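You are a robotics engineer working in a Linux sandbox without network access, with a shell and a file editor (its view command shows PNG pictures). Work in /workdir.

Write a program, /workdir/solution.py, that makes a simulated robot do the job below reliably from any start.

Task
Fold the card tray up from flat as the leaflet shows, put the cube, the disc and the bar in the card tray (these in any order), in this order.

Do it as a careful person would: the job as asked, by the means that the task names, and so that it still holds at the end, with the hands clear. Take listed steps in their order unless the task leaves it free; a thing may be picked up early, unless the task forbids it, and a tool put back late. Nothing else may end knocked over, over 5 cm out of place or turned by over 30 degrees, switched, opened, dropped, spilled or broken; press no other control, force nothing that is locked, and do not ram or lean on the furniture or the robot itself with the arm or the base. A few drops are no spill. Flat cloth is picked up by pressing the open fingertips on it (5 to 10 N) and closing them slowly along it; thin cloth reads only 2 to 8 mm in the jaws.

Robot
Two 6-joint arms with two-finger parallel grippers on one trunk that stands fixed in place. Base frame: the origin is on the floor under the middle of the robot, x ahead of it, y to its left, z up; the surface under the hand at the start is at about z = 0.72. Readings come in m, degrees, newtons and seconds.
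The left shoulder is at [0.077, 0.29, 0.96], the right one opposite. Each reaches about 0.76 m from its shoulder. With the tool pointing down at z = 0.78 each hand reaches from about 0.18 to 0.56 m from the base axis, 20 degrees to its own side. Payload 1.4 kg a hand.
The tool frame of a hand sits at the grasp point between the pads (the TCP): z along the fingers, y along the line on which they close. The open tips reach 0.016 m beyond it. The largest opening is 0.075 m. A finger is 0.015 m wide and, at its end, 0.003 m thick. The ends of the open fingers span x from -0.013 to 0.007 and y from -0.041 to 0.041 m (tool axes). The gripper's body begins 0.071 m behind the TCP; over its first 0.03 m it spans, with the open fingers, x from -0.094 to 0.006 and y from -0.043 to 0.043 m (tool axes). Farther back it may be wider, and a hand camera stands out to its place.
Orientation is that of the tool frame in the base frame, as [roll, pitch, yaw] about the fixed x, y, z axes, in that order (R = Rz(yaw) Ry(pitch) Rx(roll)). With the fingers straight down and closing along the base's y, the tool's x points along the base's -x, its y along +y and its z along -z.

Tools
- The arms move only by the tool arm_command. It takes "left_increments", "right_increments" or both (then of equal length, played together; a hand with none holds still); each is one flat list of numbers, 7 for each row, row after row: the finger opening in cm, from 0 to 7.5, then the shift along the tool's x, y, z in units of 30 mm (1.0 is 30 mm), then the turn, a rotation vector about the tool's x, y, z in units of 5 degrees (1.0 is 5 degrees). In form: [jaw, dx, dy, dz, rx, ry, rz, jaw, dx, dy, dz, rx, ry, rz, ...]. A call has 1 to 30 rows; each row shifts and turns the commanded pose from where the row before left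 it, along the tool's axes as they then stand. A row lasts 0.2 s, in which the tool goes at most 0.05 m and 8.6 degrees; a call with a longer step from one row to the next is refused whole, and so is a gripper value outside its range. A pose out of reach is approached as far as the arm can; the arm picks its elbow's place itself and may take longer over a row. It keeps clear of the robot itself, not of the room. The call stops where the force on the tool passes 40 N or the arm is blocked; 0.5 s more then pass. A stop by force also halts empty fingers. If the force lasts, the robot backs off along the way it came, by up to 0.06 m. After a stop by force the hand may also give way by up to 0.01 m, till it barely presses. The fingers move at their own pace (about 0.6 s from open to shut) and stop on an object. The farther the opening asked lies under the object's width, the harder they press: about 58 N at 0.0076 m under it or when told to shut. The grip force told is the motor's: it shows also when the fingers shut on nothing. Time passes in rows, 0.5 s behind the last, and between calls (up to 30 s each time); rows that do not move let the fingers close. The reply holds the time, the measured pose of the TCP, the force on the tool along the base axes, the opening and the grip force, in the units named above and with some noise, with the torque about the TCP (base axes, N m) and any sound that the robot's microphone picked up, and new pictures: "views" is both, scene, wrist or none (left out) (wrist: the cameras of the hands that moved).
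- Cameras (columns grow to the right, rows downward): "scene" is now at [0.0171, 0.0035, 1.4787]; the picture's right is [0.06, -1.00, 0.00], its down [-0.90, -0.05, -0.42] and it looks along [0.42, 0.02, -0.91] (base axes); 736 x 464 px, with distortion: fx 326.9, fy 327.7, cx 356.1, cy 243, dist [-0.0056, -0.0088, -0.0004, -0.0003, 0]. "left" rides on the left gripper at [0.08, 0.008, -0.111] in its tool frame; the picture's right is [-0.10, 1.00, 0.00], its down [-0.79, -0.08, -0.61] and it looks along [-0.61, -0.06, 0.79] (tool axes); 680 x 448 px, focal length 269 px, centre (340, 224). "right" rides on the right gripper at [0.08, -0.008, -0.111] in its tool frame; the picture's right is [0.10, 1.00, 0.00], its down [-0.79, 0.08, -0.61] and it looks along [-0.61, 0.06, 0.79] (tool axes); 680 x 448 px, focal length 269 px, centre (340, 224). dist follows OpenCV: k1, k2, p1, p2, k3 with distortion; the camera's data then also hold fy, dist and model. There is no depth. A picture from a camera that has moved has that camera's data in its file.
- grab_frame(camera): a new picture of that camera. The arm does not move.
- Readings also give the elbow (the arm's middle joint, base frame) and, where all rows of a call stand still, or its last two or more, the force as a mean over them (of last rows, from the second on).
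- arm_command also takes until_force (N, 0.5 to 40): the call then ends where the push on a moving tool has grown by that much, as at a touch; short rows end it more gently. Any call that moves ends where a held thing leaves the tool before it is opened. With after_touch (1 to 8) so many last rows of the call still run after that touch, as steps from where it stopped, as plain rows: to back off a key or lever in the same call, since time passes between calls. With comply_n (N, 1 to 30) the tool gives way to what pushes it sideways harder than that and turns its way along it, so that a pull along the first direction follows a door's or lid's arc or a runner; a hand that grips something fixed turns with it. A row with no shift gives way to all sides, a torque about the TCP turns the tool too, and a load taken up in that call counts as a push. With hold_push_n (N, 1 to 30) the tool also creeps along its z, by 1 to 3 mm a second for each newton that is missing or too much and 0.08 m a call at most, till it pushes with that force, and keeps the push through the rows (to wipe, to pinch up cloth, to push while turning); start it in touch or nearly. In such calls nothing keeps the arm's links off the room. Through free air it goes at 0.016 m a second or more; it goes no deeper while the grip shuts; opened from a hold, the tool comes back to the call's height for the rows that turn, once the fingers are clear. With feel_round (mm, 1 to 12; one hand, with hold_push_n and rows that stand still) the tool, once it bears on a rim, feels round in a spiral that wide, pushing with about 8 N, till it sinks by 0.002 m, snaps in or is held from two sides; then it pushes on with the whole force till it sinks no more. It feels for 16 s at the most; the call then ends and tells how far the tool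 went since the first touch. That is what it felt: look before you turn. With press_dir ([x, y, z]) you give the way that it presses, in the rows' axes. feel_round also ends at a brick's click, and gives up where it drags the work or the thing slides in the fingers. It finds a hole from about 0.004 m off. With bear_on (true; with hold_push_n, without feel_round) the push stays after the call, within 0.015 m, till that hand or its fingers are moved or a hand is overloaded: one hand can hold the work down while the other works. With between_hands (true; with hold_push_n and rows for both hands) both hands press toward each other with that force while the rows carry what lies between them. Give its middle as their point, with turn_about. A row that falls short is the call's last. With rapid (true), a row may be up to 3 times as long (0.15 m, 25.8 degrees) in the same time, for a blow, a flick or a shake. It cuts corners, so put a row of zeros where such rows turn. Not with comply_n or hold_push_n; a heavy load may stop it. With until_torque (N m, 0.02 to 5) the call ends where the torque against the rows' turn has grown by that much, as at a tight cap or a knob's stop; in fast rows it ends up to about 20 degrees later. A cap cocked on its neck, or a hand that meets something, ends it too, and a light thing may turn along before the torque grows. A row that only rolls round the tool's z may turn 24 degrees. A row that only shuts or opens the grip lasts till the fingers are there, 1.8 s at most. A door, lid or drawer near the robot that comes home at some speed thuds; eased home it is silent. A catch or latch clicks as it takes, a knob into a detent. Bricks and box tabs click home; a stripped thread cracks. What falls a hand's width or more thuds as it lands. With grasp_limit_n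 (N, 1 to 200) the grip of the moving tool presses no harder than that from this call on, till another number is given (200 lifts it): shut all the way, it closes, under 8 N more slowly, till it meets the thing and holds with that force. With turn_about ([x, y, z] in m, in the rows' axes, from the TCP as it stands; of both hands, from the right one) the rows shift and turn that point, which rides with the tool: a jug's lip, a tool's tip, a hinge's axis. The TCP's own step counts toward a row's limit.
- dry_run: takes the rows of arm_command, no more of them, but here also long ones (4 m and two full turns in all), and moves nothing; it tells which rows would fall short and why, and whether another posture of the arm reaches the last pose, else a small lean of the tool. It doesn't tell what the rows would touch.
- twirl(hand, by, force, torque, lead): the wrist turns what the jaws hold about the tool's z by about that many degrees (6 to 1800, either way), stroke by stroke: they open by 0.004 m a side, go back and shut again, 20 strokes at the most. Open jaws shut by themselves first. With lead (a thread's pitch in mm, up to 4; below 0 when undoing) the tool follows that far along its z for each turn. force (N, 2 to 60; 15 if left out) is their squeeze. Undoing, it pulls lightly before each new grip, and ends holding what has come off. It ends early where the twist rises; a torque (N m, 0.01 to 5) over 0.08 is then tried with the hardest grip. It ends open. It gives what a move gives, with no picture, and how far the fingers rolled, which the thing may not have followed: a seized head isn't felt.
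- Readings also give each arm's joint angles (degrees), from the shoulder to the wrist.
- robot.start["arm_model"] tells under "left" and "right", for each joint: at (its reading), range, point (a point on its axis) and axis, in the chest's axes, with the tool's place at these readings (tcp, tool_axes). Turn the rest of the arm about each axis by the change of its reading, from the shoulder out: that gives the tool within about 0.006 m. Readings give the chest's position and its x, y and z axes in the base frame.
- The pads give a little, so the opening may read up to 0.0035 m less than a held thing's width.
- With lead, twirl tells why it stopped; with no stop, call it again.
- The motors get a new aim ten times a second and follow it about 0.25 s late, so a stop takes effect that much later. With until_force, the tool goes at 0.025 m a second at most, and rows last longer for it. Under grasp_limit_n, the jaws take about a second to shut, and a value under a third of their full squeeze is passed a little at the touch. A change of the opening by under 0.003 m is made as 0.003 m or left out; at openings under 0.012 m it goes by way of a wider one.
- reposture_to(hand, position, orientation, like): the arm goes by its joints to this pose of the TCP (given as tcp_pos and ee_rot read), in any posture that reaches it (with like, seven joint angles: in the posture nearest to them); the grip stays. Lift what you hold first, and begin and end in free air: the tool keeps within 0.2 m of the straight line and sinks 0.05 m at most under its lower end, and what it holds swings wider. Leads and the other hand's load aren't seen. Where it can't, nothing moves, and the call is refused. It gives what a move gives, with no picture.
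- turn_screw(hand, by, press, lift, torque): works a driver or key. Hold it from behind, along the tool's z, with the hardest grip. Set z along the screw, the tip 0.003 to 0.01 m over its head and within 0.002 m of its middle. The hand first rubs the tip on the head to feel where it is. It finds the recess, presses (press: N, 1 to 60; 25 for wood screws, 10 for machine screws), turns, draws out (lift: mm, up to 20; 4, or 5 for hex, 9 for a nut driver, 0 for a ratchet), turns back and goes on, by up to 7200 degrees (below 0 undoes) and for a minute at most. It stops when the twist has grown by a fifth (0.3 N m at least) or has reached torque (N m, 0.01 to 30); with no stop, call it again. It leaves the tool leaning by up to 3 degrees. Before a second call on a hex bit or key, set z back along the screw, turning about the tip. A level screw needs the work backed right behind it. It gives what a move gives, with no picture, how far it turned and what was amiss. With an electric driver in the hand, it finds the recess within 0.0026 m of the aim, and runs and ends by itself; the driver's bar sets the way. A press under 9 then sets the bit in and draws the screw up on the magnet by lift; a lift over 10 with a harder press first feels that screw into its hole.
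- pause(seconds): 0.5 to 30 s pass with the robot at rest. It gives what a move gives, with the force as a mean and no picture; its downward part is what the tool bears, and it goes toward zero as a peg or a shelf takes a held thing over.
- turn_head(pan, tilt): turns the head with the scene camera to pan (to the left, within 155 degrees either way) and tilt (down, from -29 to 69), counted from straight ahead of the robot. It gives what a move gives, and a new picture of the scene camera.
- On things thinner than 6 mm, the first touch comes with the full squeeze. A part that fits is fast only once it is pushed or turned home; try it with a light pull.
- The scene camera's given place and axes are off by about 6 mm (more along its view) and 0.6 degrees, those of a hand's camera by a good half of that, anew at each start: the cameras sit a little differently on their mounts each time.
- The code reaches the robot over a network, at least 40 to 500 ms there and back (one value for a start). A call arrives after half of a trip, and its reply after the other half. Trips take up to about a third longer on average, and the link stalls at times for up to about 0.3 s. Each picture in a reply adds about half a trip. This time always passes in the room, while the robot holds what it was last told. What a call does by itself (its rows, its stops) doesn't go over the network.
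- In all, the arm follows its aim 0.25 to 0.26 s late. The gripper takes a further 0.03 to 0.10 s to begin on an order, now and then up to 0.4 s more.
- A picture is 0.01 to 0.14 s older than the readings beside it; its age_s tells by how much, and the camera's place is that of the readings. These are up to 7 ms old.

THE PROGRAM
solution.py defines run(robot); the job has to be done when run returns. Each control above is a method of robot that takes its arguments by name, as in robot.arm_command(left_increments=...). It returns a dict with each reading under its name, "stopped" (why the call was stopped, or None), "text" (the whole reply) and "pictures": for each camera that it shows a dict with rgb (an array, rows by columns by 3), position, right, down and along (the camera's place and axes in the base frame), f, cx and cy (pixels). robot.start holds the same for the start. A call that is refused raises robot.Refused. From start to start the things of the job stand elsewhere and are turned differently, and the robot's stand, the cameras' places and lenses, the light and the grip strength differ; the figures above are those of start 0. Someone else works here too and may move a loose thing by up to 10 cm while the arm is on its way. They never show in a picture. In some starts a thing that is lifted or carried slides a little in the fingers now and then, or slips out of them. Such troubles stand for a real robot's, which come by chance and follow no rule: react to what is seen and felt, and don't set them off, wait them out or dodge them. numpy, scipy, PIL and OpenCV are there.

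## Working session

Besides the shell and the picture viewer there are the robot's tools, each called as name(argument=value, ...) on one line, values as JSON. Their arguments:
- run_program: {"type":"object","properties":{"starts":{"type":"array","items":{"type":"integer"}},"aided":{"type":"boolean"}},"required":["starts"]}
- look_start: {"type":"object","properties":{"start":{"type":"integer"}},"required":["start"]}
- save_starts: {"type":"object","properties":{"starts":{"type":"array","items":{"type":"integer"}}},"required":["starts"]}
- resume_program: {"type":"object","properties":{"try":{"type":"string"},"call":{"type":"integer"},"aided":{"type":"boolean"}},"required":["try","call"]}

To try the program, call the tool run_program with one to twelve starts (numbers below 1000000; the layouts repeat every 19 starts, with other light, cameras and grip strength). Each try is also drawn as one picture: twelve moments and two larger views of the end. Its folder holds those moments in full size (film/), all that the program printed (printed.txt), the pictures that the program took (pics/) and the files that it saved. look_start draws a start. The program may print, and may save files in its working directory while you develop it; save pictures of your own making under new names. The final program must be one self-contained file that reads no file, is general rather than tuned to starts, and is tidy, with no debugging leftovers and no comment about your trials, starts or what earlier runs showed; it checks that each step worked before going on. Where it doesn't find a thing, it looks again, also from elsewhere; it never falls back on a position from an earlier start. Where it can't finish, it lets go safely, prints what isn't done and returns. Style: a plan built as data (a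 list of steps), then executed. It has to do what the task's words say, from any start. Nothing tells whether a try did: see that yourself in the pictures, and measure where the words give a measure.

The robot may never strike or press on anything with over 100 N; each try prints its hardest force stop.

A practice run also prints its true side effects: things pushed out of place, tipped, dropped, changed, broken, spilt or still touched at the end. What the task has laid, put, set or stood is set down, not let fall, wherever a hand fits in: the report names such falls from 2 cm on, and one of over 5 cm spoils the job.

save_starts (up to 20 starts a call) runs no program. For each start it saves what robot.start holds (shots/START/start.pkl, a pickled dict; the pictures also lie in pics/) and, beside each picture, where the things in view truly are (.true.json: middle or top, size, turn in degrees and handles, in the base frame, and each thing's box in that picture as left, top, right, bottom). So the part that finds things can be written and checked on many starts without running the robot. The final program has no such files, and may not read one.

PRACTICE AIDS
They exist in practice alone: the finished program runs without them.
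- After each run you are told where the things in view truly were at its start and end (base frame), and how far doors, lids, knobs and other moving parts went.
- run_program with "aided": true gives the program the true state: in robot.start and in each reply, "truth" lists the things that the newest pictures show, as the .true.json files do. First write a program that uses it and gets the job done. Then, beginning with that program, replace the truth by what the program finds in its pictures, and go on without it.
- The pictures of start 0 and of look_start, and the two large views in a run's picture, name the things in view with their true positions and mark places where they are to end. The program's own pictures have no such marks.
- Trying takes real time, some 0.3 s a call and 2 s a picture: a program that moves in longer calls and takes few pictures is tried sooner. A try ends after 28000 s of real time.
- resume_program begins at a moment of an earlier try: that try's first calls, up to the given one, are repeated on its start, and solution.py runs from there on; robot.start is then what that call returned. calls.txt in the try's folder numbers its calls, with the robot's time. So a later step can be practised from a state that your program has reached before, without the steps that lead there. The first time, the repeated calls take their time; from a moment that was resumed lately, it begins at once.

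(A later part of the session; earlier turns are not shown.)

run_program(starts=[126,127,128,129,130,131,132,133,134,135,136,137], aided=false)

```text
start 126: the program ran to its end; ended at 1592 s after 541 calls; force stops 0; side effects: none; picture: runs/100_start126/film.png
truly, at the start (base frame, m): card tray middle [0.323, -0.147, 0.721], turned -164.0 degrees; cube middle [0.542, 0.105, 0.736], turned 125.0 degrees; card tray inside top [0.324, -0.151, 0.723], turned -164.0 degrees; disc middle [0.644, -0.122, 0.73], turned 100.0 degrees; bar middle [0.735, -0.018, 0.729], turned -149.0 degrees; card tray left front ear middle [0.417, -0.03, 0.721], turned to 0.0 degrees (shut 90.0, open 0.0); card tray front wall middle [0.299, -0.062, 0.721], turned to 0.0 degrees (shut 90.0, open 0.0); card tray back wall middle [0.347, -0.232, 0.721], turned to 0.0 degrees (shut 90.0, open 0.0); card tray right outer wall middle [0.203, -0.181, 0.721], turned to 0.0 degrees (shut 90.0, open 0.0); card tray right back ear middle [0.229, -0.263, 0.721], turned to 0.0 degrees (shut 90.0, open 0.0); card tray left outer wall middle [0.443, -0.113, 0.721], turned to 0.0 degrees (shut 90.0, open 0.0); card tray right wall top middle [0.174, -0.189, 0.721], turned to 0.0 degrees (shut 90.0, open 0.0); card tray right front ear middle [0.182, -0.096, 0.721], turned to 0.0 degrees (shut 90.0, open 0.0); card tray left wall top middle [0.472, -0.105, 0.721], turned to 0.0 degrees (shut 90.0, open 0.0); card tray right inner wall middle [0.146, -0.197, 0.721], turned to 0.0 degrees (shut 90.0, open 0.0); card tray left inner wall middle [0.5, -0.097, 0.721], turned to 0.0 degrees (shut 90.0, open 0.0)
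truly, at the end (base frame, m): card tray middle [0.392, -0.041, 0.721], turned -98.0 degrees; cube middle [0.381, -0.097, 0.739], turned 141.0 degrees; card tray inside top [0.395, -0.041, 0.723], turned -98.0 degrees; disc middle [0.398, 0.002, 0.733], turned 177.0 degrees; bar middle [0.388, -0.043, 0.732], turned -99.0 degrees; black air hose middle [0.076, -0.491, 0.724]; black hose plug middle [0.174, -0.589, 0.727], turned 45.0 degrees; card tray left wall top middle [0.405, 0.054, 0.774], turned to 91.3 degrees (shut 90.0, open 0.0); card tray left front ear middle [0.371, 0.058, 0.746], turned to 89.5 degrees (shut 90.0, open 0.0); card tray right wall top middle [0.378, -0.135, 0.774], turned to 91.2 degrees (shut 90.0, open 0.0); red air hose middle [0.043, -0.524, 0.724]; card tray right front ear middle [0.345, -0.13, 0.746], turned to 89.5 degrees (shut 90.0, open 0.0); card tray left outer wall middle [0.405, 0.057, 0.748], turned to 89.5 degrees (shut 90.0, open 0.0); card tray left inner wall middle [0.404, 0.05, 0.748], turned to 87.9 degrees (shut 90.0, open 0.0); card tray right outer wall middle [0.378, -0.138, 0.748], turned to 89.5 degrees (shut 90.0, open 0.0); card tray right inner wall middle [0.379, -0.131, 0.748], turned to 88.0 degrees (shut 90.0, open 0.0)
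truly, parts that move: card tray left front ear turns from 90 (shut) to 0 (open) degrees: 0 at the start, -19.7 to 152.8 on the way, 89.5 at the end; card tray front wall turns from 90 (shut) to 0 (open) degrees: 0 at the start, 0 to 145.1 on the way, 90.8 at the end; card tray back wall turns from 90 (shut) to 0 (open) degrees: 0 at the start, 0 to 145.4 on the way, 89 at the end; card tray right outer wall turns from 90 (shut) to 0 (open) degrees: 0 at the start, -0.1 to 90.5 on the way, 89.5 at the end; card tray right back ear turns from 90 (shut) to 0 (open) degrees: 0 at the start, -20.5 to 151.8 on the way, 89.5 at the end; card tray left outer wall turns from 90 (shut) to 0 (open) degrees: 0 at the start, -0.1 to 90.5 on the way, 89.5 at the end; card tray right wall top turns from 90 (shut) to 0 (open) degrees: 0 at the start, 0 to 93.9 on the way, 91.2 at the end; card tray right front ear turns from 90 (shut) to 0 (open) degrees: 0 at the start, -19.7 to 153.3 on the way, 89.5 at the end
put the bar in the tray: the left arm was held up: stopped in row 5 (left hand): the held thing left the tool; the commanded pose is now the measured one
The tray is folded and holds the three parts.

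start 127: the program ran to its end; ended at 1609 s after 523 calls; force stops 0; side effects: none; picture: runs/100_start127/film.png
truly, at the start (base frame, m): card tray middle [0.358, -0.118, 0.721], turned -133.0 degrees; cube middle [0.568, 0.022, 0.736], turned -164.0 degrees; card tray inside top [0.361, -0.121, 0.723], turned -133.0 degrees; disc middle [0.504, 0.112, 0.73], turned -119.0 degrees; bar middle [0.638, 0.109, 0.729], turned -79.0 degrees; card tray back wall middle [0.423, -0.178, 0.721], turned to 0.0 degrees (shut 90.0, open 0.0); card tray right outer wall middle [0.273, -0.21, 0.721], turned to 0.0 degrees (shut 90.0, open 0.0); card tray front wall middle [0.293, -0.059, 0.721], turned to 0.0 degrees (shut 90.0, open 0.0); card tray right back ear middle [0.339, -0.267, 0.721], turned to 0.0 degrees (shut 90.0, open 0.0); card tray left front ear middle [0.377, 0.03, 0.721], turned to 0.0 degrees (shut 90.0, open 0.0); card tray right wall top middle [0.253, -0.232, 0.721], turned to 0.0 degrees (shut 90.0, open 0.0); card tray left outer wall middle [0.443, -0.026, 0.721], turned to 0.0 degrees (shut 90.0, open 0.0); card tray right front ear middle [0.212, -0.149, 0.721], turned to 0.0 degrees (shut 90.0, open 0.0); card tray left back ear middle [0.505, -0.087, 0.721], turned to 0.0 degrees (shut 90.0, open 0.0); card tray right inner wall middle [0.233, -0.254, 0.721], turned to 0.0 degrees (shut 90.0, open 0.0); card tray left wall top middle [0.463, -0.005, 0.721], turned to 0.0 degrees (shut 90.0, open 0.0)
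truly, at the end (base frame, m): card tray middle [0.379, -0.115, 0.721], turned -90.0 degrees; cube middle [0.372, -0.157, 0.739], turned -149.0 degrees; card tray inside top [0.383, -0.115, 0.723], turned -90.0 degrees; disc middle [0.363, -0.064, 0.733], turned -113.0 degrees; bar middle [0.372, -0.116, 0.732], turned -76.0 degrees; black air hose middle [0.111, -0.456, 0.724]; card tray right wall top middle [0.379, -0.211, 0.774], turned to 92.3 degrees (shut 90.0, open 0.0); black hose plug middle [0.21, -0.553, 0.727], turned 45.0 degrees; red air hose middle [0.078, -0.489, 0.724]; card tray right outer wall middle [0.378, -0.214, 0.748], turned to 89.5 degrees (shut 90.0, open 0.0); card tray right inner wall middle [0.379, -0.207, 0.748], turned to 86.9 degrees (shut 90.0, open 0.0); red hose plug middle [0.183, -0.594, 0.727], turned 45.0 degrees; yellow air hose middle [0.046, -0.521, 0.724]; yellow hose plug middle [0.15, -0.627, 0.727], turned 45.0 degrees; card tray front wall middle [0.318, -0.115, 0.748], turned to 90.5 degrees (shut 90.0, open 0.0); card tray left wall top middle [0.379, -0.02, 0.774], turned to 92.6 degrees (shut 90.0, open 0.0)
truly, parts that move: card tray back wall turns from 90 (shut) to 0 (open) degrees: 0 at the start, 0 to 144.8 on the way, 89.4 at the end; card tray right outer wall turns from 90 (shut) to 0 (open) degrees: 0 at the start, -0.1 to 90.5 on the way, 89.5 at the end; card tray front wall turns from 90 (shut) to 0 (open) degrees: 0 at the start, 0 to 144.6 on the way, 90.5 at the end; card tray right back ear turns from 90 (shut) to 0 (open) degrees: 0 at the start, -18.9 to 151 on the way, 89.5 at the end; card tray left front ear turns from 90 (shut) to 0 (open) degrees: 0 at the start, -18.5 to 151.9 on the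 way, 89.5 at the end; card tray right wall top turns from 90 (shut) to 0 (open) degrees: 0 at the start, 0 to 94 on the way, 92.3 at the end; card tray left outer wall turns from 90 (shut) to 0 (open) degrees: 0 at the start, -0.1 to 90.5 on the way, 89.5 at the end; card tray right front ear turns from 90 (shut) to 0 (open) degrees: 0 at the start, -18.5 to 152.5 on the way, 89.5 at the end
The tray is folded and holds the three parts.

start 128: the program ran to its end; ended at 1824 s after 559 calls; force stops 0; side effects: none; picture: runs/100_start128/film.png
truly, at the start (base frame, m): card tray middle [0.396, -0.134, 0.721], turned -122.0 degrees; cube middle [0.381, 0.068, 0.736], turned 3.0 degrees; card tray inside top [0.4, -0.136, 0.723], turned -122.0 degrees; disc middle [0.646, 0.028, 0.73], turned -162.0 degrees; bar middle [0.619, -0.156, 0.729], turned -52.0 degrees; card tray right back ear middle [0.406, -0.283, 0.721], turned to 0.0 degrees (shut 90.0, open 0.0); card tray right outer wall middle [0.331, -0.24, 0.721], turned to 0.0 degrees (shut 90.0, open 0.0); card tray right wall top middle [0.315, -0.265, 0.721], turned to 0.0 degrees (shut 90.0, open 0.0); card tray right inner wall middle [0.299, -0.29, 0.721], turned to 0.0 degrees (shut 90.0, open 0.0); card tray back wall middle [0.471, -0.18, 0.721], turned to 0.0 degrees (shut 90.0, open 0.0); leaflet middle [0.597, -0.377, 0.853], turned -138.0 degrees; card tray left front ear middle [0.387, 0.016, 0.721], turned to 0.0 degrees (shut 90.0, open 0.0); card tray right front ear middle [0.258, -0.192, 0.721], turned to 0.0 degrees (shut 90.0, open 0.0); card tray front wall middle [0.322, -0.087, 0.721], turned to 0.0 degrees (shut 90.0, open 0.0); card tray left wall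 top middle [0.478, -0.002, 0.721], turned to 0.0 degrees (shut 90.0, open 0.0); card tray left outer wall middle [0.462, -0.028, 0.721], turned to 0.0 degrees (shut 90.0, open 0.0)
truly, at the end (base frame, m): card tray middle [0.516, -0.044, 0.721], turned -82.0 degrees; cube middle [0.504, -0.001, 0.739], turned -7.0 degrees; card tray inside top [0.52, -0.043, 0.723], turned -82.0 degrees; disc middle [0.512, -0.092, 0.733], turned -156.0 degrees; bar middle [0.508, -0.043, 0.732], turned -72.0 degrees; black hose plug middle [0.139, -0.553, 0.727], turned 45.0 degrees; black air hose middle [0.04, -0.456, 0.724]; red hose plug middle [0.113, -0.594, 0.727], turned 45.0 degrees; yellow hose plug middle [0.08, -0.627, 0.727], turned 45.0 degrees; yellow air hose middle [-0.025, -0.521, 0.724]; card tray left wall top middle [0.502, 0.05, 0.774], turned to 91.8 degrees (shut 90.0, open 0.0); red hose plug middle [-0.097, -0.384, 0.727], turned -135.0 degrees; leaflet middle [0.597, -0.377, 0.853], turned -138.0 degrees; card tray left outer wall middle [0.501, 0.054, 0.748], turned to 89.5 degrees (shut 90.0, open 0.0); card tray left inner wall middle [0.502, 0.047, 0.748], turned to 87.4 degrees (shut 90.0, open 0.0); card tray right front ear middle [0.496, -0.143, 0.746], turned to 89.5 degrees (shut 90.0, open 0.0)
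truly, parts that move: card tray right back ear turns from 90 (shut) to 0 (open) degrees: 0 at the start, -19.9 to 152 on the way, 89.5 at the end; card tray right outer wall turns from 90 (shut) to 0 (open) degrees: 0 at the start, -0.1 to 90.5 on the way, 89.5 at the end; card tray right wall top turns from 90 (shut) to 0 (open) degrees: 0 at the start, -0.1 to 93.8 on the way, 92.2 at the end; card tray right inner wall turns from 90 (shut) to 0 (open) degrees: 0 at the start, -0.1 to 109.9 on the way, 87 at the end; card tray back wall turns from 90 (shut) to 0 (open) degrees: 0 at the start, 0 to 145.1 on the way, 89.4 at the end; card tray left front ear turns from 90 (shut) to 0 (open) degrees: 0 at the start, -6.1 to 151.5 on the way, 89.5 at the end; card tray right front ear turns from 90 (shut) to 0 (open) degrees: 0 at the start, -6.1 to 151.5 on the way, 89.5 at the end; card tray front wall turns from 90 (shut) to 0 (open) degrees: 0 at the start, 0 to 139 on the way, 90.6 at the end
The tray is folded and holds the three parts.

start 129: the program ran to its end; ended at 1658 s after 565 calls; force stops 0; side effects: none; picture: runs/100_start129/film.png
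truly, at the start (base frame, m): card tray middle [0.374, -0.175, 0.721], turned -129.0 degrees; cube middle [0.638, -0.044, 0.736], turned 37.0 degrees; card tray inside top [0.377, -0.177, 0.723], turned -129.0 degrees; disc middle [0.693, 0.094, 0.73], turned -121.0 degrees; bar middle [0.505, 0.056, 0.729], turned 74.0 degrees; card tray left front ear middle [0.383, -0.025, 0.721], turned to 0.0 degrees (shut 90.0, open 0.0); card tray right outer wall middle [0.295, -0.272, 0.721], turned to 0.0 degrees (shut 90.0, open 0.0); card tray front wall middle [0.305, -0.119, 0.721], turned to 0.0 degrees (shut 90.0, open 0.0); card tray right wall top middle [0.277, -0.295, 0.721], turned to 0.0 degrees (shut 90.0, open 0.0); card tray right front ear middle [0.23, -0.215, 0.721], turned to 0.0 degrees (shut 90.0, open 0.0); card tray back wall middle [0.443, -0.23, 0.721], turned to 0.0 degrees (shut 90.0, open 0.0); card tray right back ear middle [0.365, -0.324, 0.721], turned to 0.0 degrees (shut 90.0, open 0.0); card tray right inner wall middle [0.258, -0.318, 0.721], turned to 0.0 degrees (shut 90.0, open 0.0); card tray left inner wall middle [0.49, -0.031, 0.721], turned to 0.0 degrees (shut 90.0, open 0.0); card tray left wall top middle [0.471, -0.054, 0.721], turned to 0.0 degrees (shut 90.0, open 0.0); card tray left outer wall middle [0.452, -0.077, 0.721], turned to 0.0 degrees (shut 90.0, open 0.0)
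truly, at the end (base frame, m): card tray middle [0.388, -0.204, 0.721], turned 100.0 degrees; cube middle [0.391, -0.252, 0.739], turned 55.0 degrees; card tray inside top [0.385, -0.204, 0.723], turned 100.0 degrees; disc middle [0.374, -0.16, 0.733], turned -115.0 degrees; bar middle [0.381, -0.209, 0.732], turned 100.0 degrees; card tray left wall top middle [0.405, -0.298, 0.774], turned to 93.4 degrees (shut 90.0, open 0.0); black air hose middle [0.147, -0.491, 0.724]; card tray back wall middle [0.327, -0.214, 0.748], turned to 88.9 degrees (shut 90.0, open 0.0); card tray left outer wall middle [0.405, -0.301, 0.748], turned to 89.5 degrees (shut 90.0, open 0.0); card tray left inner wall middle [0.404, -0.294, 0.748], turned to 85.8 degrees (shut 90.0, open 0.0); red air hose middle [0.114, -0.524, 0.724]; black hose plug middle [0.245, -0.589, 0.727], turned 45.0 degrees; yellow air hose middle [0.081, -0.557, 0.724]; red hose plug middle [0.219, -0.629, 0.727], turned 45.0 degrees; card tray right wall top middle [0.372, -0.11, 0.774], turned to 92.1 degrees (shut 90.0, open 0.0); card tray front wall middle [0.449, -0.193, 0.748], turned to 89.4 degrees (shut 90.0, open 0.0)
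truly, parts that move: card tray left front ear turns from 90 (shut) to 0 (open) degrees: 0 at the start, -14.9 to 152.1 on the way, 89.5 at the end; card tray right outer wall turns from 90 (shut) to 0 (open) degrees: 0 at the start, -0.1 to 90.5 on the way, 89.5 at the end; card tray front wall turns from 90 (shut) to 0 (open) degrees: 0 at the start, 0 to 143.5 on the way, 89.4 at the end; card tray right wall top turns from 90 (shut) to 0 (open) degrees: 0 at the start, -0.1 to 93.8 on the way, 92.1 at the end; card tray right front ear turns from 90 (shut) to 0 (open) degrees: 0 at the start, -14.9 to 151.7 on the way, 89.5 at the end; card tray back wall turns from 90 (shut) to 0 (open) degrees: 0 at the start, 0 to 146.6 on the way, 88.9 at the end; card tray right back ear turns from 90 (shut) to 0 (open) degrees: 0 at the start, -23.7 to 151.7 on the way, 89.5 at the end; card tray right inner wall turns from 90 (shut) to 0 (open) degrees: 0 at the start, 0 to 107.2 on the way, 87 at the end
The tray is folded and holds the three parts.

start 130: the program ran to its end; ended at 1552 s after 513 calls; force stops 0; side effects: none; picture: runs/100_start130/film.png
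truly, at the start (base frame, m): card tray middle [0.448, -0.158, 0.721], turned -158.0 degrees; cube middle [0.55, 0.2, 0.736], turned 175.0 degrees; card tray inside top [0.45, -0.161, 0.723], turned -158.0 degrees; disc middle [0.486, 0.078, 0.73], turned 108.0 degrees; bar middle [0.707, 0.012, 0.729], turned -2.0 degrees; card tray right front ear middle [0.303, -0.122, 0.721], turned to 0.0 degrees (shut 90.0, open 0.0); card tray right outer wall middle [0.332, -0.204, 0.721], turned to 0.0 degrees (shut 90.0, open 0.0); card tray right wall top middle [0.304, -0.215, 0.721], turned to 0.0 degrees (shut 90.0, open 0.0); card tray front wall middle [0.416, -0.076, 0.721], turned to 0.0 degrees (shut 90.0, open 0.0); card tray right inner wall middle [0.277, -0.225, 0.721], turned to 0.0 degrees (shut 90.0, open 0.0); card tray right back ear middle [0.367, -0.283, 0.721], turned to 0.0 degrees (shut 90.0, open 0.0); card tray back wall middle [0.481, -0.24, 0.721], turned to 0.0 degrees (shut 90.0, open 0.0); card tray left front ear middle [0.53, -0.032, 0.721], turned to 0.0 degrees (shut 90.0, open 0.0); card tray left outer wall middle [0.565, -0.112, 0.721], turned to 0.0 degrees (shut 90.0, open 0.0); card tray left wall top middle [0.593, -0.101, 0.721], turned to 0.0 degrees (shut 90.0, open 0.0); card tray left back ear middle [0.594, -0.194, 0.721], turned to 0.0 degrees (shut 90.0, open 0.0)
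truly, at the end (base frame, m): card tray middle [0.338, -0.224, 0.721], turned 101.0 degrees; cube middle [0.35, -0.27, 0.739], turned 146.0 degrees; card tray inside top [0.334, -0.225, 0.723], turned 101.0 degrees; disc middle [0.332, -0.169, 0.733], turned 115.0 degrees; bar middle [0.337, -0.223, 0.732], turned 85.0 degrees; card tray left wall top middle [0.356, -0.318, 0.774], turned to 93.3 degrees (shut 90.0, open 0.0); card tray left outer wall middle [0.356, -0.321, 0.748], turned to 89.5 degrees (shut 90.0, open 0.0); card tray left inner wall middle [0.355, -0.314, 0.748], turned to 85.9 degrees (shut 90.0, open 0.0); card tray back wall middle [0.277, -0.235, 0.748], turned to 89.3 degrees (shut 90.0, open 0.0); black hose plug middle [0.174, -0.518, 0.727], turned 45.0 degrees; black air hose middle [0.076, -0.421, 0.724]; red hose plug middle [0.148, -0.558, 0.727], turned 45.0 degrees; red air hose middle [0.043, -0.453, 0.724]; card tray front wall middle [0.399, -0.213, 0.748], turned to 89.4 degrees (shut 90.0, open 0.0); card tray right wall top middle [0.321, -0.131, 0.774], turned to 92.1 degrees (shut 90.0, open 0.0); card tray right inner wall middle [0.321, -0.134, 0.748], turned to 87.1 degrees (shut 90.0, open 0.0)
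truly, parts that move: card tray right front ear turns from 90 (shut) to 0 (open) degrees: 0 at the start, -19.6 to 152.5 on the way, 89.5 at the end; card tray right outer wall turns from 90 (shut) to 0 (open) degrees: 0 at the start, -1.2 to 90.5 on the way, 89.5 at the end; card tray right wall top turns from 90 (shut) to 0 (open) degrees: 0 at the start, 0 to 93.8 on the way, 92.1 at the end; card tray front wall turns from 90 (shut) to 0 (open) degrees: 0 at the start, 0 to 145 on the way, 89.4 at the end; card tray right inner wall turns from 90 (shut) to 0 (open) degrees: 0 at the start, 0 to 110.2 on the way, 87.1 at the end; card tray right back ear turns from 90 (shut) to 0 (open) degrees: 0 at the start, -21.4 to 151.7 on the way, 89.5 at the end; card tray back wall turns from 90 (shut) to 0 (open) degrees: 0 at the start, 0 to 145.7 on the way, 89.3 at the end; card tray left front ear turns from 90 (shut) to 0 (open) degrees: 0 at the start, -19.6 to 152 on the way, 89.5 at the end
The tray is folded and holds the three parts.

start 131: the program ran to its end; ended at 1507 s after 541 calls; force stops 0; side effects: none; picture: runs/100_start131/film.png
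truly, at the start (base frame, m): card tray middle [0.318, -0.131, 0.721], turned -165.0 degrees; cube middle [0.403, 0.051, 0.736], turned -155.0 degrees; card tray inside top [0.319, -0.135, 0.723], turned -165.0 degrees; disc middle [0.579, -0.029, 0.73], turned 83.0 degrees; bar middle [0.715, 0.043, 0.729], turned -137.0 degrees; card tray back wall middle [0.341, -0.217, 0.721], turned to 0.0 degrees (shut 90.0, open 0.0); card tray front wall middle [0.296, -0.046, 0.721], turned to 0.0 degrees (shut 90.0, open 0.0); card tray left front ear middle [0.414, -0.017, 0.721], turned to 0.0 degrees (shut 90.0, open 0.0); card tray left back ear middle [0.458, -0.184, 0.721], turned to 0.0 degrees (shut 90.0, open 0.0); card tray right back ear middle [0.222, -0.246, 0.721], turned to 0.0 degrees (shut 90.0, open 0.0); card tray left outer wall middle [0.439, -0.1, 0.721], turned to 0.0 degrees (shut 90.0, open 0.0); card tray right outer wall middle [0.197, -0.163, 0.721], turned to 0.0 degrees (shut 90.0, open 0.0); card tray left wall top middle [0.468, -0.092, 0.721], turned to 0.0 degrees (shut 90.0, open 0.0); card tray right front ear middle [0.178, -0.078, 0.721], turned to 0.0 degrees (shut 90.0, open 0.0); card tray left inner wall middle [0.497, -0.085, 0.721], turned to 0.0 degrees (shut 90.0, open 0.0); leaflet middle [0.647, -0.339, 0.853], turned -124.0 degrees
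truly, at the end (base frame, m): card tray middle [0.35, -0.202, 0.721], turned 95.0 degrees; cube middle [0.352, -0.253, 0.739], turned -175.0 degrees; card tray inside top [0.346, -0.203, 0.723], turned 95.0 degrees; disc middle [0.349, -0.157, 0.733], turned 142.0 degrees; bar middle [0.366, -0.205, 0.732], turned -99.0 degrees; card tray left wall top middle [0.358, -0.297, 0.774], turned to 93.5 degrees (shut 90.0, open 0.0); card tray left outer wall middle [0.358, -0.301, 0.748], turned to 89.5 degrees (shut 90.0, open 0.0); card tray left inner wall middle [0.358, -0.294, 0.748], turned to 85.7 degrees (shut 90.0, open 0.0); card tray back wall middle [0.289, -0.207, 0.748], turned to 90.3 degrees (shut 90.0, open 0.0); black air hose middle [0.076, -0.491, 0.724]; black hose plug middle [0.174, -0.589, 0.727], turned 45.0 degrees; red air hose middle [0.043, -0.524, 0.724]; card tray front wall middle [0.412, -0.197, 0.748], turned to 89.4 degrees (shut 90.0, open 0.0); card tray right wall top middle [0.343, -0.108, 0.774], turned to 92.2 degrees (shut 90.0, open 0.0); red hose plug middle [0.148, -0.629, 0.727], turned 45.0 degrees; card tray right inner wall middle [0.343, -0.111, 0.748], turned to 87.0 degrees (shut 90.0, open 0.0)
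truly, parts that move: card tray back wall turns from 90 (shut) to 0 (open) degrees: 0 at the start, 0 to 145 on the way, 90.3 at the end; card tray front wall turns from 90 (shut) to 0 (open) degrees: 0 at the start, 0 to 145.1 on the way, 89.4 at the end; card tray left front ear turns from 90 (shut) to 0 (open) degrees: 0 at the start, -19.9 to 151.7 on the way, 89.5 at the end; card tray left back ear turns from 90 (shut) to 0 (open) degrees: 0 at the start, -19.4 to 151.2 on the way, 89.5 at the end; card tray right back ear turns from 90 (shut) to 0 (open) degrees: 0 at the start, -19.4 to 151.1 on the way, 89.5 at the end; card tray left outer wall turns from 90 (shut) to 0 (open) degrees: 0 at the start, -0.1 to 90.4 on the way, 89.5 at the end; card tray right outer wall turns from 90 (shut) to 0 (open) degrees: 0 at the start, -0.1 to 90.5 on the way, 89.5 at the end; card tray left wall top turns from 90 (shut) to 0 (open) degrees: 0 at the start, -0.1 to 94.8 on the way, 93.5 at the end
The tray is folded and holds the three parts.

start 132: the program ran to its end; ended at 1921 s after 659 calls; force stops 0; side effects: none; picture: runs/100_start132/film.png
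truly, at the start (base frame, m): card tray middle [0.455, -0.091, 0.721], turned -166.0 degrees; cube middle [0.688, 0.019, 0.736], turned 19.0 degrees; card tray inside top [0.456, -0.095, 0.723], turned -166.0 degrees; disc middle [0.667, 0.119, 0.73], turned 31.0 degrees; bar middle [0.632, 0.239, 0.729], turned -3.0 degrees; card tray front wall middle [0.434, -0.005, 0.721], turned to 0.0 degrees (shut 90.0, open 0.0); card tray right inner wall middle [0.276, -0.134, 0.721], turned to 0.0 degrees (shut 90.0, open 0.0); card tray right wall top middle [0.304, -0.127, 0.721], turned to 0.0 degrees (shut 90.0, open 0.0); card tray right front ear middle [0.316, -0.035, 0.721], turned to 0.0 degrees (shut 90.0, open 0.0); card tray right outer wall middle [0.333, -0.12, 0.721], turned to 0.0 degrees (shut 90.0, open 0.0); card tray left front ear middle [0.553, 0.022, 0.721], turned to 0.0 degrees (shut 90.0, open 0.0); card tray right back ear middle [0.357, -0.204, 0.721], turned to 0.0 degrees (shut 90.0, open 0.0); card tray left outer wall middle [0.576, -0.061, 0.721], turned to 0.0 degrees (shut 90.0, open 0.0); card tray back wall middle [0.476, -0.177, 0.721], turned to 0.0 degrees (shut 90.0, open 0.0); card tray left wall top middle [0.605, -0.054, 0.721], turned to 0.0 degrees (shut 90.0, open 0.0); card tray left inner wall middle [0.634, -0.048, 0.721], turned to 0.0 degrees (shut 90.0, open 0.0)
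truly, at the end (base frame, m): card tray middle [0.367, -0.111, 0.721], turned 76.0 degrees; cube middle [0.352, -0.143, 0.739], turned -53.0 degrees; card tray inside top [0.363, -0.11, 0.723], turned 76.0 degrees; disc middle [0.377, -0.055, 0.733], turned 41.0 degrees; bar middle [0.363, -0.105, 0.732], turned -91.0 degrees; black air hose middle [0.182, -0.385, 0.724]; red air hose middle [0.149, -0.418, 0.724]; black hose plug middle [0.281, -0.483, 0.727], turned 45.0 degrees; yellow air hose middle [0.116, -0.451, 0.724]; red hose plug middle [0.254, -0.523, 0.727], turned 45.0 degrees; card tray left wall top middle [0.345, -0.203, 0.774], turned to 92.5 degrees (shut 90.0, open 0.0); yellow hose plug middle [0.221, -0.556, 0.727], turned 45.0 degrees; card tray left outer wall middle [0.344, -0.206, 0.748], turned to 89.5 degrees (shut 90.0, open 0.0); card tray left inner wall middle [0.345, -0.199, 0.748], turned to 86.8 degrees (shut 90.0, open 0.0); card tray back wall middle [0.307, -0.096, 0.748], turned to 89.0 degrees (shut 90.0, open 0.0); card tray right wall top middle [0.389, -0.018, 0.774], turned to 91.5 degrees (shut 90.0, open 0.0)
truly, parts that move: card tray front wall turns from 90 (shut) to 0 (open) degrees: 0 at the start, 0 to 141.7 on the way, 90.6 at the end; card tray right inner wall turns from 90 (shut) to 0 (open) degrees: 0 at the start, -0.1 to 111.4 on the way, 87.8 at the end; card tray right wall top turns from 90 (shut) to 0 (open) degrees: 0 at the start, -0.3 to 92.4 on the way, 91.5 at the end; card tray right front ear turns from 90 (shut) to 0 (open) degrees: 0 at the start, -11 to 152.1 on the way, 89.5 at the end; card tray right outer wall turns from 90 (shut) to 0 (open) degrees: 0 at the start, -0.1 to 90.5 on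 the way, 89.5 at the end; card tray left front ear turns from 90 (shut) to 0 (open) degrees: 0 at the start, -11 to 151.4 on the way, 89.5 at the end; card tray right back ear turns from 90 (shut) to 0 (open) degrees: 0 at the start, -13.1 to 151.4 on the way, 89.5 at the end; card tray left outer wall turns from 90 (shut) to 0 (open) degrees: 0 at the start, -0.5 to 90.5 on the way, 89.5 at the end
put the cube in the tray: the left hand does not hold what it should
put the cube in the tray: the left hand does not hold what it should
The tray is folded and holds the three parts.

start 133: the program ran to its end; ended at 1863 s after 607 calls; force stops 3, the hardest at 46 N; side effects: none; picture: runs/100_start133/film.png
truly, at the start (base frame, m): card tray middle [0.326, -0.109, 0.721], turned -165.0 degrees; cube middle [0.438, 0.164, 0.736], turned 66.0 degrees; card tray inside top [0.327, -0.113, 0.723], turned -165.0 degrees; disc middle [0.531, 0.146, 0.73], turned 163.0 degrees; bar middle [0.557, 0.08, 0.729], turned 144.0 degrees; card tray front wall middle [0.303, -0.024, 0.721], turned to 0.0 degrees (shut 90.0, open 0.0); card tray back wall middle [0.348, -0.195, 0.721], turned to 0.0 degrees (shut 90.0, open 0.0); card tray right outer wall middle [0.205, -0.141, 0.721], turned to 0.0 degrees (shut 90.0, open 0.0); card tray left outer wall middle [0.446, -0.077, 0.721], turned to 0.0 degrees (shut 90.0, open 0.0); card tray right front ear middle [0.185, -0.057, 0.721], turned to 0.0 degrees (shut 90.0, open 0.0); card tray right back ear middle [0.23, -0.225, 0.721], turned to 0.0 degrees (shut 90.0, open 0.0); card tray left front ear middle [0.421, 0.006, 0.721], turned to 0.0 degrees (shut 90.0, open 0.0); card tray left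 back ear middle [0.466, -0.162, 0.721], turned to 0.0 degrees (shut 90.0, open 0.0); card tray left wall top middle [0.475, -0.07, 0.721], turned to 0.0 degrees (shut 90.0, open 0.0); card tray left inner wall middle [0.504, -0.062, 0.721], turned to 0.0 degrees (shut 90.0, open 0.0); leaflet middle [0.664, -0.243, 0.853], turned -150.0 degrees
truly, at the end (base frame, m): card tray middle [0.37, -0.099, 0.721], turned 80.0 degrees; cube middle [0.344, -0.146, 0.739], turned 51.0 degrees; card tray inside top [0.366, -0.098, 0.723], turned 80.0 degrees; disc middle [0.387, -0.054, 0.733], turned 165.0 degrees; bar middle [0.365, -0.098, 0.732], turned 79.0 degrees; black hose plug middle [0.174, -0.518, 0.727], turned 45.0 degrees; black air hose middle [0.076, -0.421, 0.724]; card tray left wall top middle [0.353, -0.193, 0.774], turned to 92.5 degrees (shut 90.0, open 0.0); card tray left back ear middle [0.319, -0.186, 0.747], turned to 89.5 degrees (shut 90.0, open 0.0); red hose plug middle [0.148, -0.558, 0.727], turned 45.0 degrees; red air hose middle [0.043, -0.453, 0.724]; card tray left outer wall middle [0.352, -0.196, 0.748], turned to 89.5 degrees (shut 90.0, open 0.0); card tray left inner wall middle [0.353, -0.189, 0.748], turned to 86.7 degrees (shut 90.0, open 0.0); yellow hose plug middle [0.115, -0.592, 0.727], turned 45.0 degrees; yellow air hose middle [0.01, -0.486, 0.724]; card tray right back ear middle [0.353, 0.001, 0.747], turned to 89.5 degrees (shut 90.0, open 0.0)
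truly, parts that move: card tray front wall turns from 90 (shut) to 0 (open) degrees: 0 at the start, 0 to 144.9 on the way, 89.5 at the end; card tray back wall turns from 90 (shut) to 0 (open) degrees: 0 at the start, 0 to 144.4 on the way, 89.4 at the end; card tray right outer wall turns from 90 (shut) to 0 (open) degrees: 0 at the start, -0.1 to 91.3 on the way, 89.5 at the end; card tray left outer wall turns from 90 (shut) to 0 (open) degrees: 0 at the start, -0.1 to 90.5 on the way, 89.5 at the end; card tray right front ear turns from 90 (shut) to 0 (open) degrees: 0 at the start, -19.3 to 152.8 on the way, 89.5 at the end; card tray right back ear turns from 90 (shut) to 0 (open) degrees: 0 at the start, -18 to 152.3 on the way, 89.5 at the end; card tray left front ear turns from 90 (shut) to 0 (open) degrees: 0 at the start, -19.3 to 152.3 on the way, 89.5 at the end; card tray left back ear turns from 90 (shut) to 0 (open) degrees: 0 at the start, -18 to 152.1 on the way, 89.5 at the end
roll the ends over and lock their tabs: the left arm was held up: stopped in row 6 (right hand): the force on the tool passed its limit at 40 N (the readings are from after the stop); the commanded pose is now the measured one
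roll the ends over and lock their tabs: the left arm was held up: stopped in row 25 (left hand): the force on the tool passed its limit at 46 N (the readings are from after the stop); the commanded pose is now the measured one
roll the ends over and lock their tabs: the left arm was held up: stopped in row 23 (left hand): the force on the tool passed its limit at 42 N (the readings are from after the stop); the commanded pose is now the measured one
The tray is folded and holds the three parts.

start 134: the program ran to its end; ended at 1562 s after 515 calls; force stops 1, the hardest at 61 N; side effects: none; picture: runs/100_start134/film.png
truly, at the start (base frame, m): card tray middle [0.28, -0.202, 0.721], turned -126.0 degrees; cube middle [0.539, -0.014, 0.736], turned -85.0 degrees; card tray inside top [0.283, -0.204, 0.723], turned -126.0 degrees; disc middle [0.577, 0.087, 0.73], turned 7.0 degrees; bar middle [0.469, 0.1, 0.729], turned -22.0 degrees; card tray left front ear middle [0.282, -0.052, 0.721], turned to 0.0 degrees (shut 90.0, open 0.0); card tray left inner wall middle [0.388, -0.053, 0.721], turned to 0.0 degrees (shut 90.0, open 0.0); card tray left wall top middle [0.371, -0.076, 0.721], turned to 0.0 degrees (shut 90.0, open 0.0); card tray left outer wall middle [0.354, -0.101, 0.721], turned to 0.0 degrees (shut 90.0, open 0.0); card tray front wall middle [0.209, -0.15, 0.721], turned to 0.0 degrees (shut 90.0, open 0.0); card tray back wall middle [0.352, -0.254, 0.721], turned to 0.0 degrees (shut 90.0, open 0.0); card tray left back ear middle [0.422, -0.154, 0.721], turned to 0.0 degrees (shut 90.0, open 0.0); card tray right outer wall middle [0.207, -0.303, 0.721], turned to 0.0 degrees (shut 90.0, open 0.0); card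 tray right back ear middle [0.279, -0.352, 0.721], turned to 0.0 degrees (shut 90.0, open 0.0); card tray right wall top middle [0.189, -0.327, 0.721], turned to 0.0 degrees (shut 90.0, open 0.0); leaflet middle [0.577, -0.252, 0.853], turned -118.0 degrees
truly, at the end (base frame, m): card tray middle [0.36, -0.052, 0.721], turned -89.0 degrees; cube middle [0.359, -0.106, 0.739], turned -90.0 degrees; card tray inside top [0.364, -0.052, 0.723], turned -89.0 degrees; disc middle [0.356, 0.001, 0.733], turned 1.0 degrees; bar middle [0.359, -0.052, 0.732], turned -91.0 degrees; black hose plug middle [0.139, -0.553, 0.727], turned 45.0 degrees; card tray right wall top middle [0.361, -0.147, 0.774], turned to 92.3 degrees (shut 90.0, open 0.0); black air hose middle [0.04, -0.456, 0.724]; card tray left wall top middle [0.359, 0.043, 0.774], turned to 90.3 degrees (shut 90.0, open 0.0); card tray right front ear middle [0.327, -0.148, 0.746], turned to 89.5 degrees (shut 90.0, open 0.0); card tray right outer wall middle [0.361, -0.151, 0.748], turned to 89.5 degrees (shut 90.0, open 0.0); card tray left outer wall middle [0.359, 0.046, 0.748], turned to 89.5 degrees (shut 90.0, open 0.0); card tray right inner wall middle [0.361, -0.144, 0.748], turned to 86.9 degrees (shut 90.0, open 0.0); card tray left inner wall middle [0.359, 0.039, 0.748], turned to 88.9 degrees (shut 90.0, open 0.0); red air hose middle [0.008, -0.489, 0.724]; red hose plug middle [0.113, -0.594, 0.727], turned 45.0 degrees
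truly, parts that move: card tray left front ear turns from 90 (shut) to 0 (open) degrees: 0 at the start, -18.1 to 151.9 on the way, 89.5 at the end; card tray left inner wall turns from 90 (shut) to 0 (open) degrees: 0 at the start, -0.1 to 109.3 on the way, 88.9 at the end; card tray left wall top turns from 90 (shut) to 0 (open) degrees: 0 at the start, -0.1 to 91.5 on the way, 90.3 at the end; card tray left outer wall turns from 90 (shut) to 0 (open) degrees: 0 at the start, -0.1 to 90.5 on the way, 89.5 at the end; card tray front wall turns from 90 (shut) to 0 (open) degrees: 0 at the start, 0 to 144.4 on the way, 90.6 at the end; card tray back wall turns from 90 (shut) to 0 (open) degrees: 0 at the start, 0 to 144.9 on the way, 89.4 at the end; card tray left back ear turns from 90 (shut) to 0 (open) degrees: 0 at the start, -19.4 to 151.4 on the way, 89.5 at the end; card tray right outer wall turns from 90 (shut) to 0 (open) degrees: 0 at the start, -0.1 to 90.5 on the way, 89.5 at the end
crease the long walls square: the right arm was held up: stopped in row 17 (right hand): the force on the tool passed its limit at 61 N (the readings are from after the stop); the commanded pose is now the measured one
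The tray is folded and holds the three parts.

start 135: the program ran to its end; ended at 1838 s after 600 calls; force stops 0; side effects: none; picture: runs/100_start135/film.png
truly, at the start (base frame, m): card tray middle [0.429, -0.195, 0.721], turned -111.0 degrees; cube middle [0.526, 0.097, 0.736], turned -98.0 degrees; card tray inside top [0.433, -0.197, 0.723], turned -111.0 degrees; disc middle [0.707, 0.04, 0.73], turned -138.0 degrees; bar middle [0.657, 0.102, 0.729], turned -77.0 degrees; card tray right front ear middle [0.305, -0.278, 0.721], turned to 0.0 degrees (shut 90.0, open 0.0); card tray front wall middle [0.347, -0.164, 0.721], turned to 0.0 degrees (shut 90.0, open 0.0); card tray left front ear middle [0.392, -0.05, 0.721], turned to 0.0 degrees (shut 90.0, open 0.0); card tray right outer wall middle [0.385, -0.312, 0.721], turned to 0.0 degrees (shut 90.0, open 0.0); card tray right wall top middle [0.374, -0.34, 0.721], turned to 0.0 degrees (shut 90.0, open 0.0); card tray right inner wall middle [0.364, -0.367, 0.721], turned to 0.0 degrees (shut 90.0, open 0.0); card tray left inner wall middle [0.495, -0.023, 0.721], turned to 0.0 degrees (shut 90.0, open 0.0); card tray left wall top middle [0.484, -0.05, 0.721], turned to 0.0 degrees (shut 90.0, open 0.0); card tray right back ear middle [0.467, -0.34, 0.721], turned to 0.0 degrees (shut 90.0, open 0.0); card tray back wall middle [0.512, -0.226, 0.721], turned to 0.0 degrees (shut 90.0, open 0.0); card tray left outer wall middle [0.474, -0.078, 0.721], turned to 0.0 degrees (shut 90.0, open 0.0)
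truly, at the end (base frame, m): card tray middle [0.392, -0.117, 0.721], turned 85.0 degrees; cube middle [0.388, -0.161, 0.739], turned -79.0 degrees; card tray inside top [0.388, -0.117, 0.723], turned 85.0 degrees; disc middle [0.399, -0.077, 0.733], turned -56.0 degrees; bar middle [0.406, -0.119, 0.732], turned -94.0 degrees; black air hose middle [0.147, -0.421, 0.724]; red air hose middle [0.114, -0.453, 0.724]; black hose plug middle [0.245, -0.518, 0.727], turned 45.0 degrees; card tray left wall top middle [0.384, -0.212, 0.774], turned to 92.5 degrees (shut 90.0, open 0.0); black hose plug middle [0.049, -0.322, 0.727], turned -135.0 degrees; card tray left back ear middle [0.35, -0.209, 0.746], turned to 89.5 degrees (shut 90.0, open 0.0); yellow air hose middle [0.081, -0.486, 0.724]; red hose plug middle [0.219, -0.558, 0.727], turned 45.0 degrees; card tray left outer wall middle [0.383, -0.215, 0.748], turned to 89.5 degrees (shut 90.0, open 0.0); card tray left inner wall middle [0.384, -0.208, 0.748], turned to 86.7 degrees (shut 90.0, open 0.0); red hose plug middle [0.009, -0.348, 0.727], turned -135.0 degrees
truly, parts that move: card tray right front ear turns from 90 (shut) to 0 (open) degrees: 0 at the start, -14.9 to 151.3 on the way, 89.5 at the end; card tray front wall turns from 90 (shut) to 0 (open) degrees: 0 at the start, 0 to 143.5 on the way, 89.2 at the end; card tray left front ear turns from 90 (shut) to 0 (open) degrees: 0 at the start, -14.9 to 151.8 on the way, 89.5 at the end; card tray right outer wall turns from 90 (shut) to 0 (open) degrees: 0 at the start, -0.1 to 90.5 on the way, 89.5 at the end; card tray right wall top turns from 90 (shut) to 0 (open) degrees: 0 at the start, 0 to 92.6 on the way, 91.1 at the end; card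 tray right inner wall turns from 90 (shut) to 0 (open) degrees: 0 at the start, 0 to 111 on the way, 88.1 at the end; card tray left inner wall turns from 90 (shut) to 0 (open) degrees: 0 at the start, -0.1 to 110.9 on the way, 86.7 at the end; card tray left wall top turns from 90 (shut) to 0 (open) degrees: 0 at the start, -0.1 to 93.9 on the way, 92.5 at the end
The tray is folded and holds the three parts.

start 136: the program ran to its end; ended at 1648 s after 580 calls; force stops 1, the hardest at 40 N; side effects: none; picture: runs/100_start136/film.png
truly, at the start (base frame, m): card tray middle [0.375, -0.205, 0.721], turned -137.0 degrees; cube middle [0.636, 0.042, 0.736], turned -165.0 degrees; card tray inside top [0.378, -0.208, 0.723], turned -137.0 degrees; disc middle [0.692, -0.086, 0.73], turned 39.0 degrees; bar middle [0.54, 0.105, 0.729], turned 127.0 degrees; card tray left front ear middle [0.404, -0.058, 0.721], turned to 0.0 degrees (shut 90.0, open 0.0); card tray right outer wall middle [0.284, -0.291, 0.721], turned to 0.0 degrees (shut 90.0, open 0.0); card tray front wall middle [0.315, -0.141, 0.721], turned to 0.0 degrees (shut 90.0, open 0.0); card tray right front ear middle [0.227, -0.226, 0.721], turned to 0.0 degrees (shut 90.0, open 0.0); card tray right wall top middle [0.262, -0.311, 0.721], turned to 0.0 degrees (shut 90.0, open 0.0); card tray right back ear middle [0.346, -0.352, 0.721], turned to 0.0 degrees (shut 90.0, open 0.0); card tray right inner wall middle [0.241, -0.331, 0.721], turned to 0.0 degrees (shut 90.0, open 0.0); card tray left wall top middle [0.488, -0.099, 0.721], turned to 0.0 degrees (shut 90.0, open 0.0); card tray left outer wall middle [0.466, -0.119, 0.721], turned to 0.0 degrees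 (shut 90.0, open 0.0); card tray back wall middle [0.436, -0.269, 0.721], turned to 0.0 degrees (shut 90.0, open 0.0); card tray left inner wall middle [0.509, -0.079, 0.721], turned to 0.0 degrees (shut 90.0, open 0.0)
truly, at the end (base frame, m): card tray middle [0.475, -0.081, 0.721], turned 86.0 degrees; cube middle [0.477, -0.028, 0.739], turned -169.0 degrees; card tray inside top [0.471, -0.081, 0.723], turned 86.0 degrees; disc middle [0.465, -0.132, 0.733], turned 39.0 degrees; bar middle [0.471, -0.077, 0.732], turned 85.0 degrees; black air hose middle [0.147, -0.491, 0.724]; black hose plug middle [0.049, -0.393, 0.727], turned -135.0 degrees; red air hose middle [0.114, -0.524, 0.724]; black hose plug middle [0.245, -0.589, 0.727], turned 45.0 degrees; red hose plug middle [0.009, -0.419, 0.727], turned -135.0 degrees; yellow air hose middle [0.081, -0.557, 0.724]; red hose plug middle [0.219, -0.629, 0.727], turned 45.0 degrees; yellow hose plug middle [-0.024, -0.452, 0.727], turned -135.0 degrees; card tray left back ear middle [0.434, -0.173, 0.747], turned to 89.5 degrees (shut 90.0, open 0.0); card tray left wall top middle [0.468, -0.176, 0.774], turned to 92.5 degrees (shut 90.0, open 0.0); yellow hose plug middle [0.186, -0.662, 0.727], turned 45.0 degrees
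truly, parts that move: card tray left front ear turns from 90 (shut) to 0 (open) degrees: 0 at the start, -17.9 to 151.7 on the way, 89.5 at the end; card tray right outer wall turns from 90 (shut) to 0 (open) degrees: 0 at the start, -0.1 to 90.5 on the way, 89.5 at the end; card tray front wall turns from 90 (shut) to 0 (open) degrees: 0 at the start, 0 to 144.4 on the way, 89.4 at the end; card tray right front ear turns from 90 (shut) to 0 (open) degrees: 0 at the start, -17.9 to 151.3 on the way, 89.5 at the end; card tray right wall top turns from 90 (shut) to 0 (open) degrees: 0 at the start, -0.1 to 93.8 on the way, 92.3 at the end; card tray right back ear turns from 90 (shut) to 0 (open) degrees: 0 at the start, -18.6 to 151.3 on the way, 89.5 at the end; card tray right inner wall turns from 90 (shut) to 0 (open) degrees: 0 at the start, 0 to 110.9 on the way, 86.9 at the end; card tray left wall top turns from 90 (shut) to 0 (open) degrees: 0 at the start, -0.1 to 93.9 on the way, 92.5 at the end
stand the long walls up: the right arm was held up: stopped in row 1 (right hand): the force on the tool passed its limit at 40 N (the readings are from after the stop); the commanded pose is now the measured one
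The tray is folded and holds the three parts.

start 137: the program ran to its end; ended at 1734 s after 586 calls; force stops 1, the hardest at 43 N; side effects: none; picture: runs/100_start137/film.png
truly, at the start (base frame, m): card tray middle [0.345, -0.142, 0.721], turned -100.0 degrees; cube middle [0.575, 0.168, 0.736], turned -15.0 degrees; card tray inside top [0.349, -0.143, 0.723], turned -100.0 degrees; disc middle [0.558, 0.042, 0.73], turned 167.0 degrees; bar middle [0.501, 0.132, 0.729], turned 168.0 degrees; card tray front wall middle [0.258, -0.126, 0.721], turned to 0.0 degrees (shut 90.0, open 0.0); card tray left inner wall middle [0.377, 0.039, 0.721], turned to 0.0 degrees (shut 90.0, open 0.0); card tray left wall top middle [0.372, 0.011, 0.721], turned to 0.0 degrees (shut 90.0, open 0.0); card tray left front ear middle [0.281, -0.006, 0.721], turned to 0.0 degrees (shut 90.0, open 0.0); card tray left outer wall middle [0.367, -0.019, 0.721], turned to 0.0 degrees (shut 90.0, open 0.0); card tray back wall middle [0.432, -0.157, 0.721], turned to 0.0 degrees (shut 90.0, open 0.0); card tray right outer wall middle [0.323, -0.265, 0.721], turned to 0.0 degrees (shut 90.0, open 0.0); card tray right front ear middle [0.238, -0.247, 0.721], turned to 0.0 degrees (shut 90.0, open 0.0); card tray right wall top middle [0.318, -0.294, 0.721], turned to 0.0 degrees (shut 90.0, open 0.0); card tray left back ear middle [0.452, -0.037, 0.721], turned to 0.0 degrees (shut 90.0, open 0.0); card tray right back ear middle [0.409, -0.277, 0.721], turned to 0.0 degrees (shut 90.0, open 0.0)
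truly, at the end (base frame, m): card tray middle [0.372, -0.137, 0.721], turned 78.0 degrees; cube middle [0.356, -0.184, 0.739], turned -73.0 degrees; card tray inside top [0.368, -0.136, 0.723], turned 78.0 degrees; disc middle [0.38, -0.083, 0.733], turned 163.0 degrees; bar middle [0.372, -0.133, 0.732], turned 93.0 degrees; card tray left wall top middle [0.352, -0.23, 0.774], turned to 92.6 degrees (shut 90.0, open 0.0); card tray left back ear middle [0.319, -0.223, 0.747], turned to 89.5 degrees (shut 90.0, open 0.0); card tray left outer wall middle [0.352, -0.233, 0.748], turned to 89.5 degrees (shut 90.0, open 0.0); card tray left inner wall middle [0.353, -0.226, 0.748], turned to 86.7 degrees (shut 90.0, open 0.0); black air hose middle [0.076, -0.491, 0.724]; black hose plug middle [0.174, -0.589, 0.727], turned 45.0 degrees; red air hose middle [0.043, -0.524, 0.724]; card tray back wall middle [0.312, -0.124, 0.748], turned to 90.2 degrees (shut 90.0, open 0.0); red hose plug middle [0.148, -0.629, 0.727], turned 45.0 degrees; yellow air hose middle [0.01, -0.557, 0.724]; card tray front wall middle [0.432, -0.149, 0.748], turned to 89.4 degrees (shut 90.0, open 0.0)
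truly, parts that move: card tray front wall turns from 90 (shut) to 0 (open) degrees: 0 at the start, 0 to 144.2 on the way, 89.4 at the end; card tray left inner wall turns from 90 (shut) to 0 (open) degrees: 0 at the start, 0 to 108.1 on the way, 86.7 at the end; card tray left wall top turns from 90 (shut) to 0 (open) degrees: 0 at the start, -0.1 to 93.9 on the way, 92.6 at the end; card tray left front ear turns from 90 (shut) to 0 (open) degrees: 0 at the start, -17.4 to 151 on the way, 89.5 at the end; card tray left outer wall turns from 90 (shut) to 0 (open) degrees: 0 at the start, -0.1 to 90.5 on the way, 89.5 at the end; card tray back wall turns from 90 (shut) to 0 (open) degrees: 0 at the start, 0 to 143.7 on the way, 90.2 at the end; card tray right outer wall turns from 90 (shut) to 0 (open) degrees: 0 at the start, -0.2 to 90.6 on the way, 89.5 at the end; card tray right front ear turns from 90 (shut) to 0 (open) degrees: 0 at the start, -17.4 to 151.9 on the way, 89.5 at the end
put the disc in the tray: the tray is not where it was
put the cube in the tray: the left arm was held up: stopped in row 3 (left hand): the force on the tool passed its limit at 43 N (the readings are from after the stop); the commanded pose is now the measured one
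The tray is folded and holds the three parts.
```

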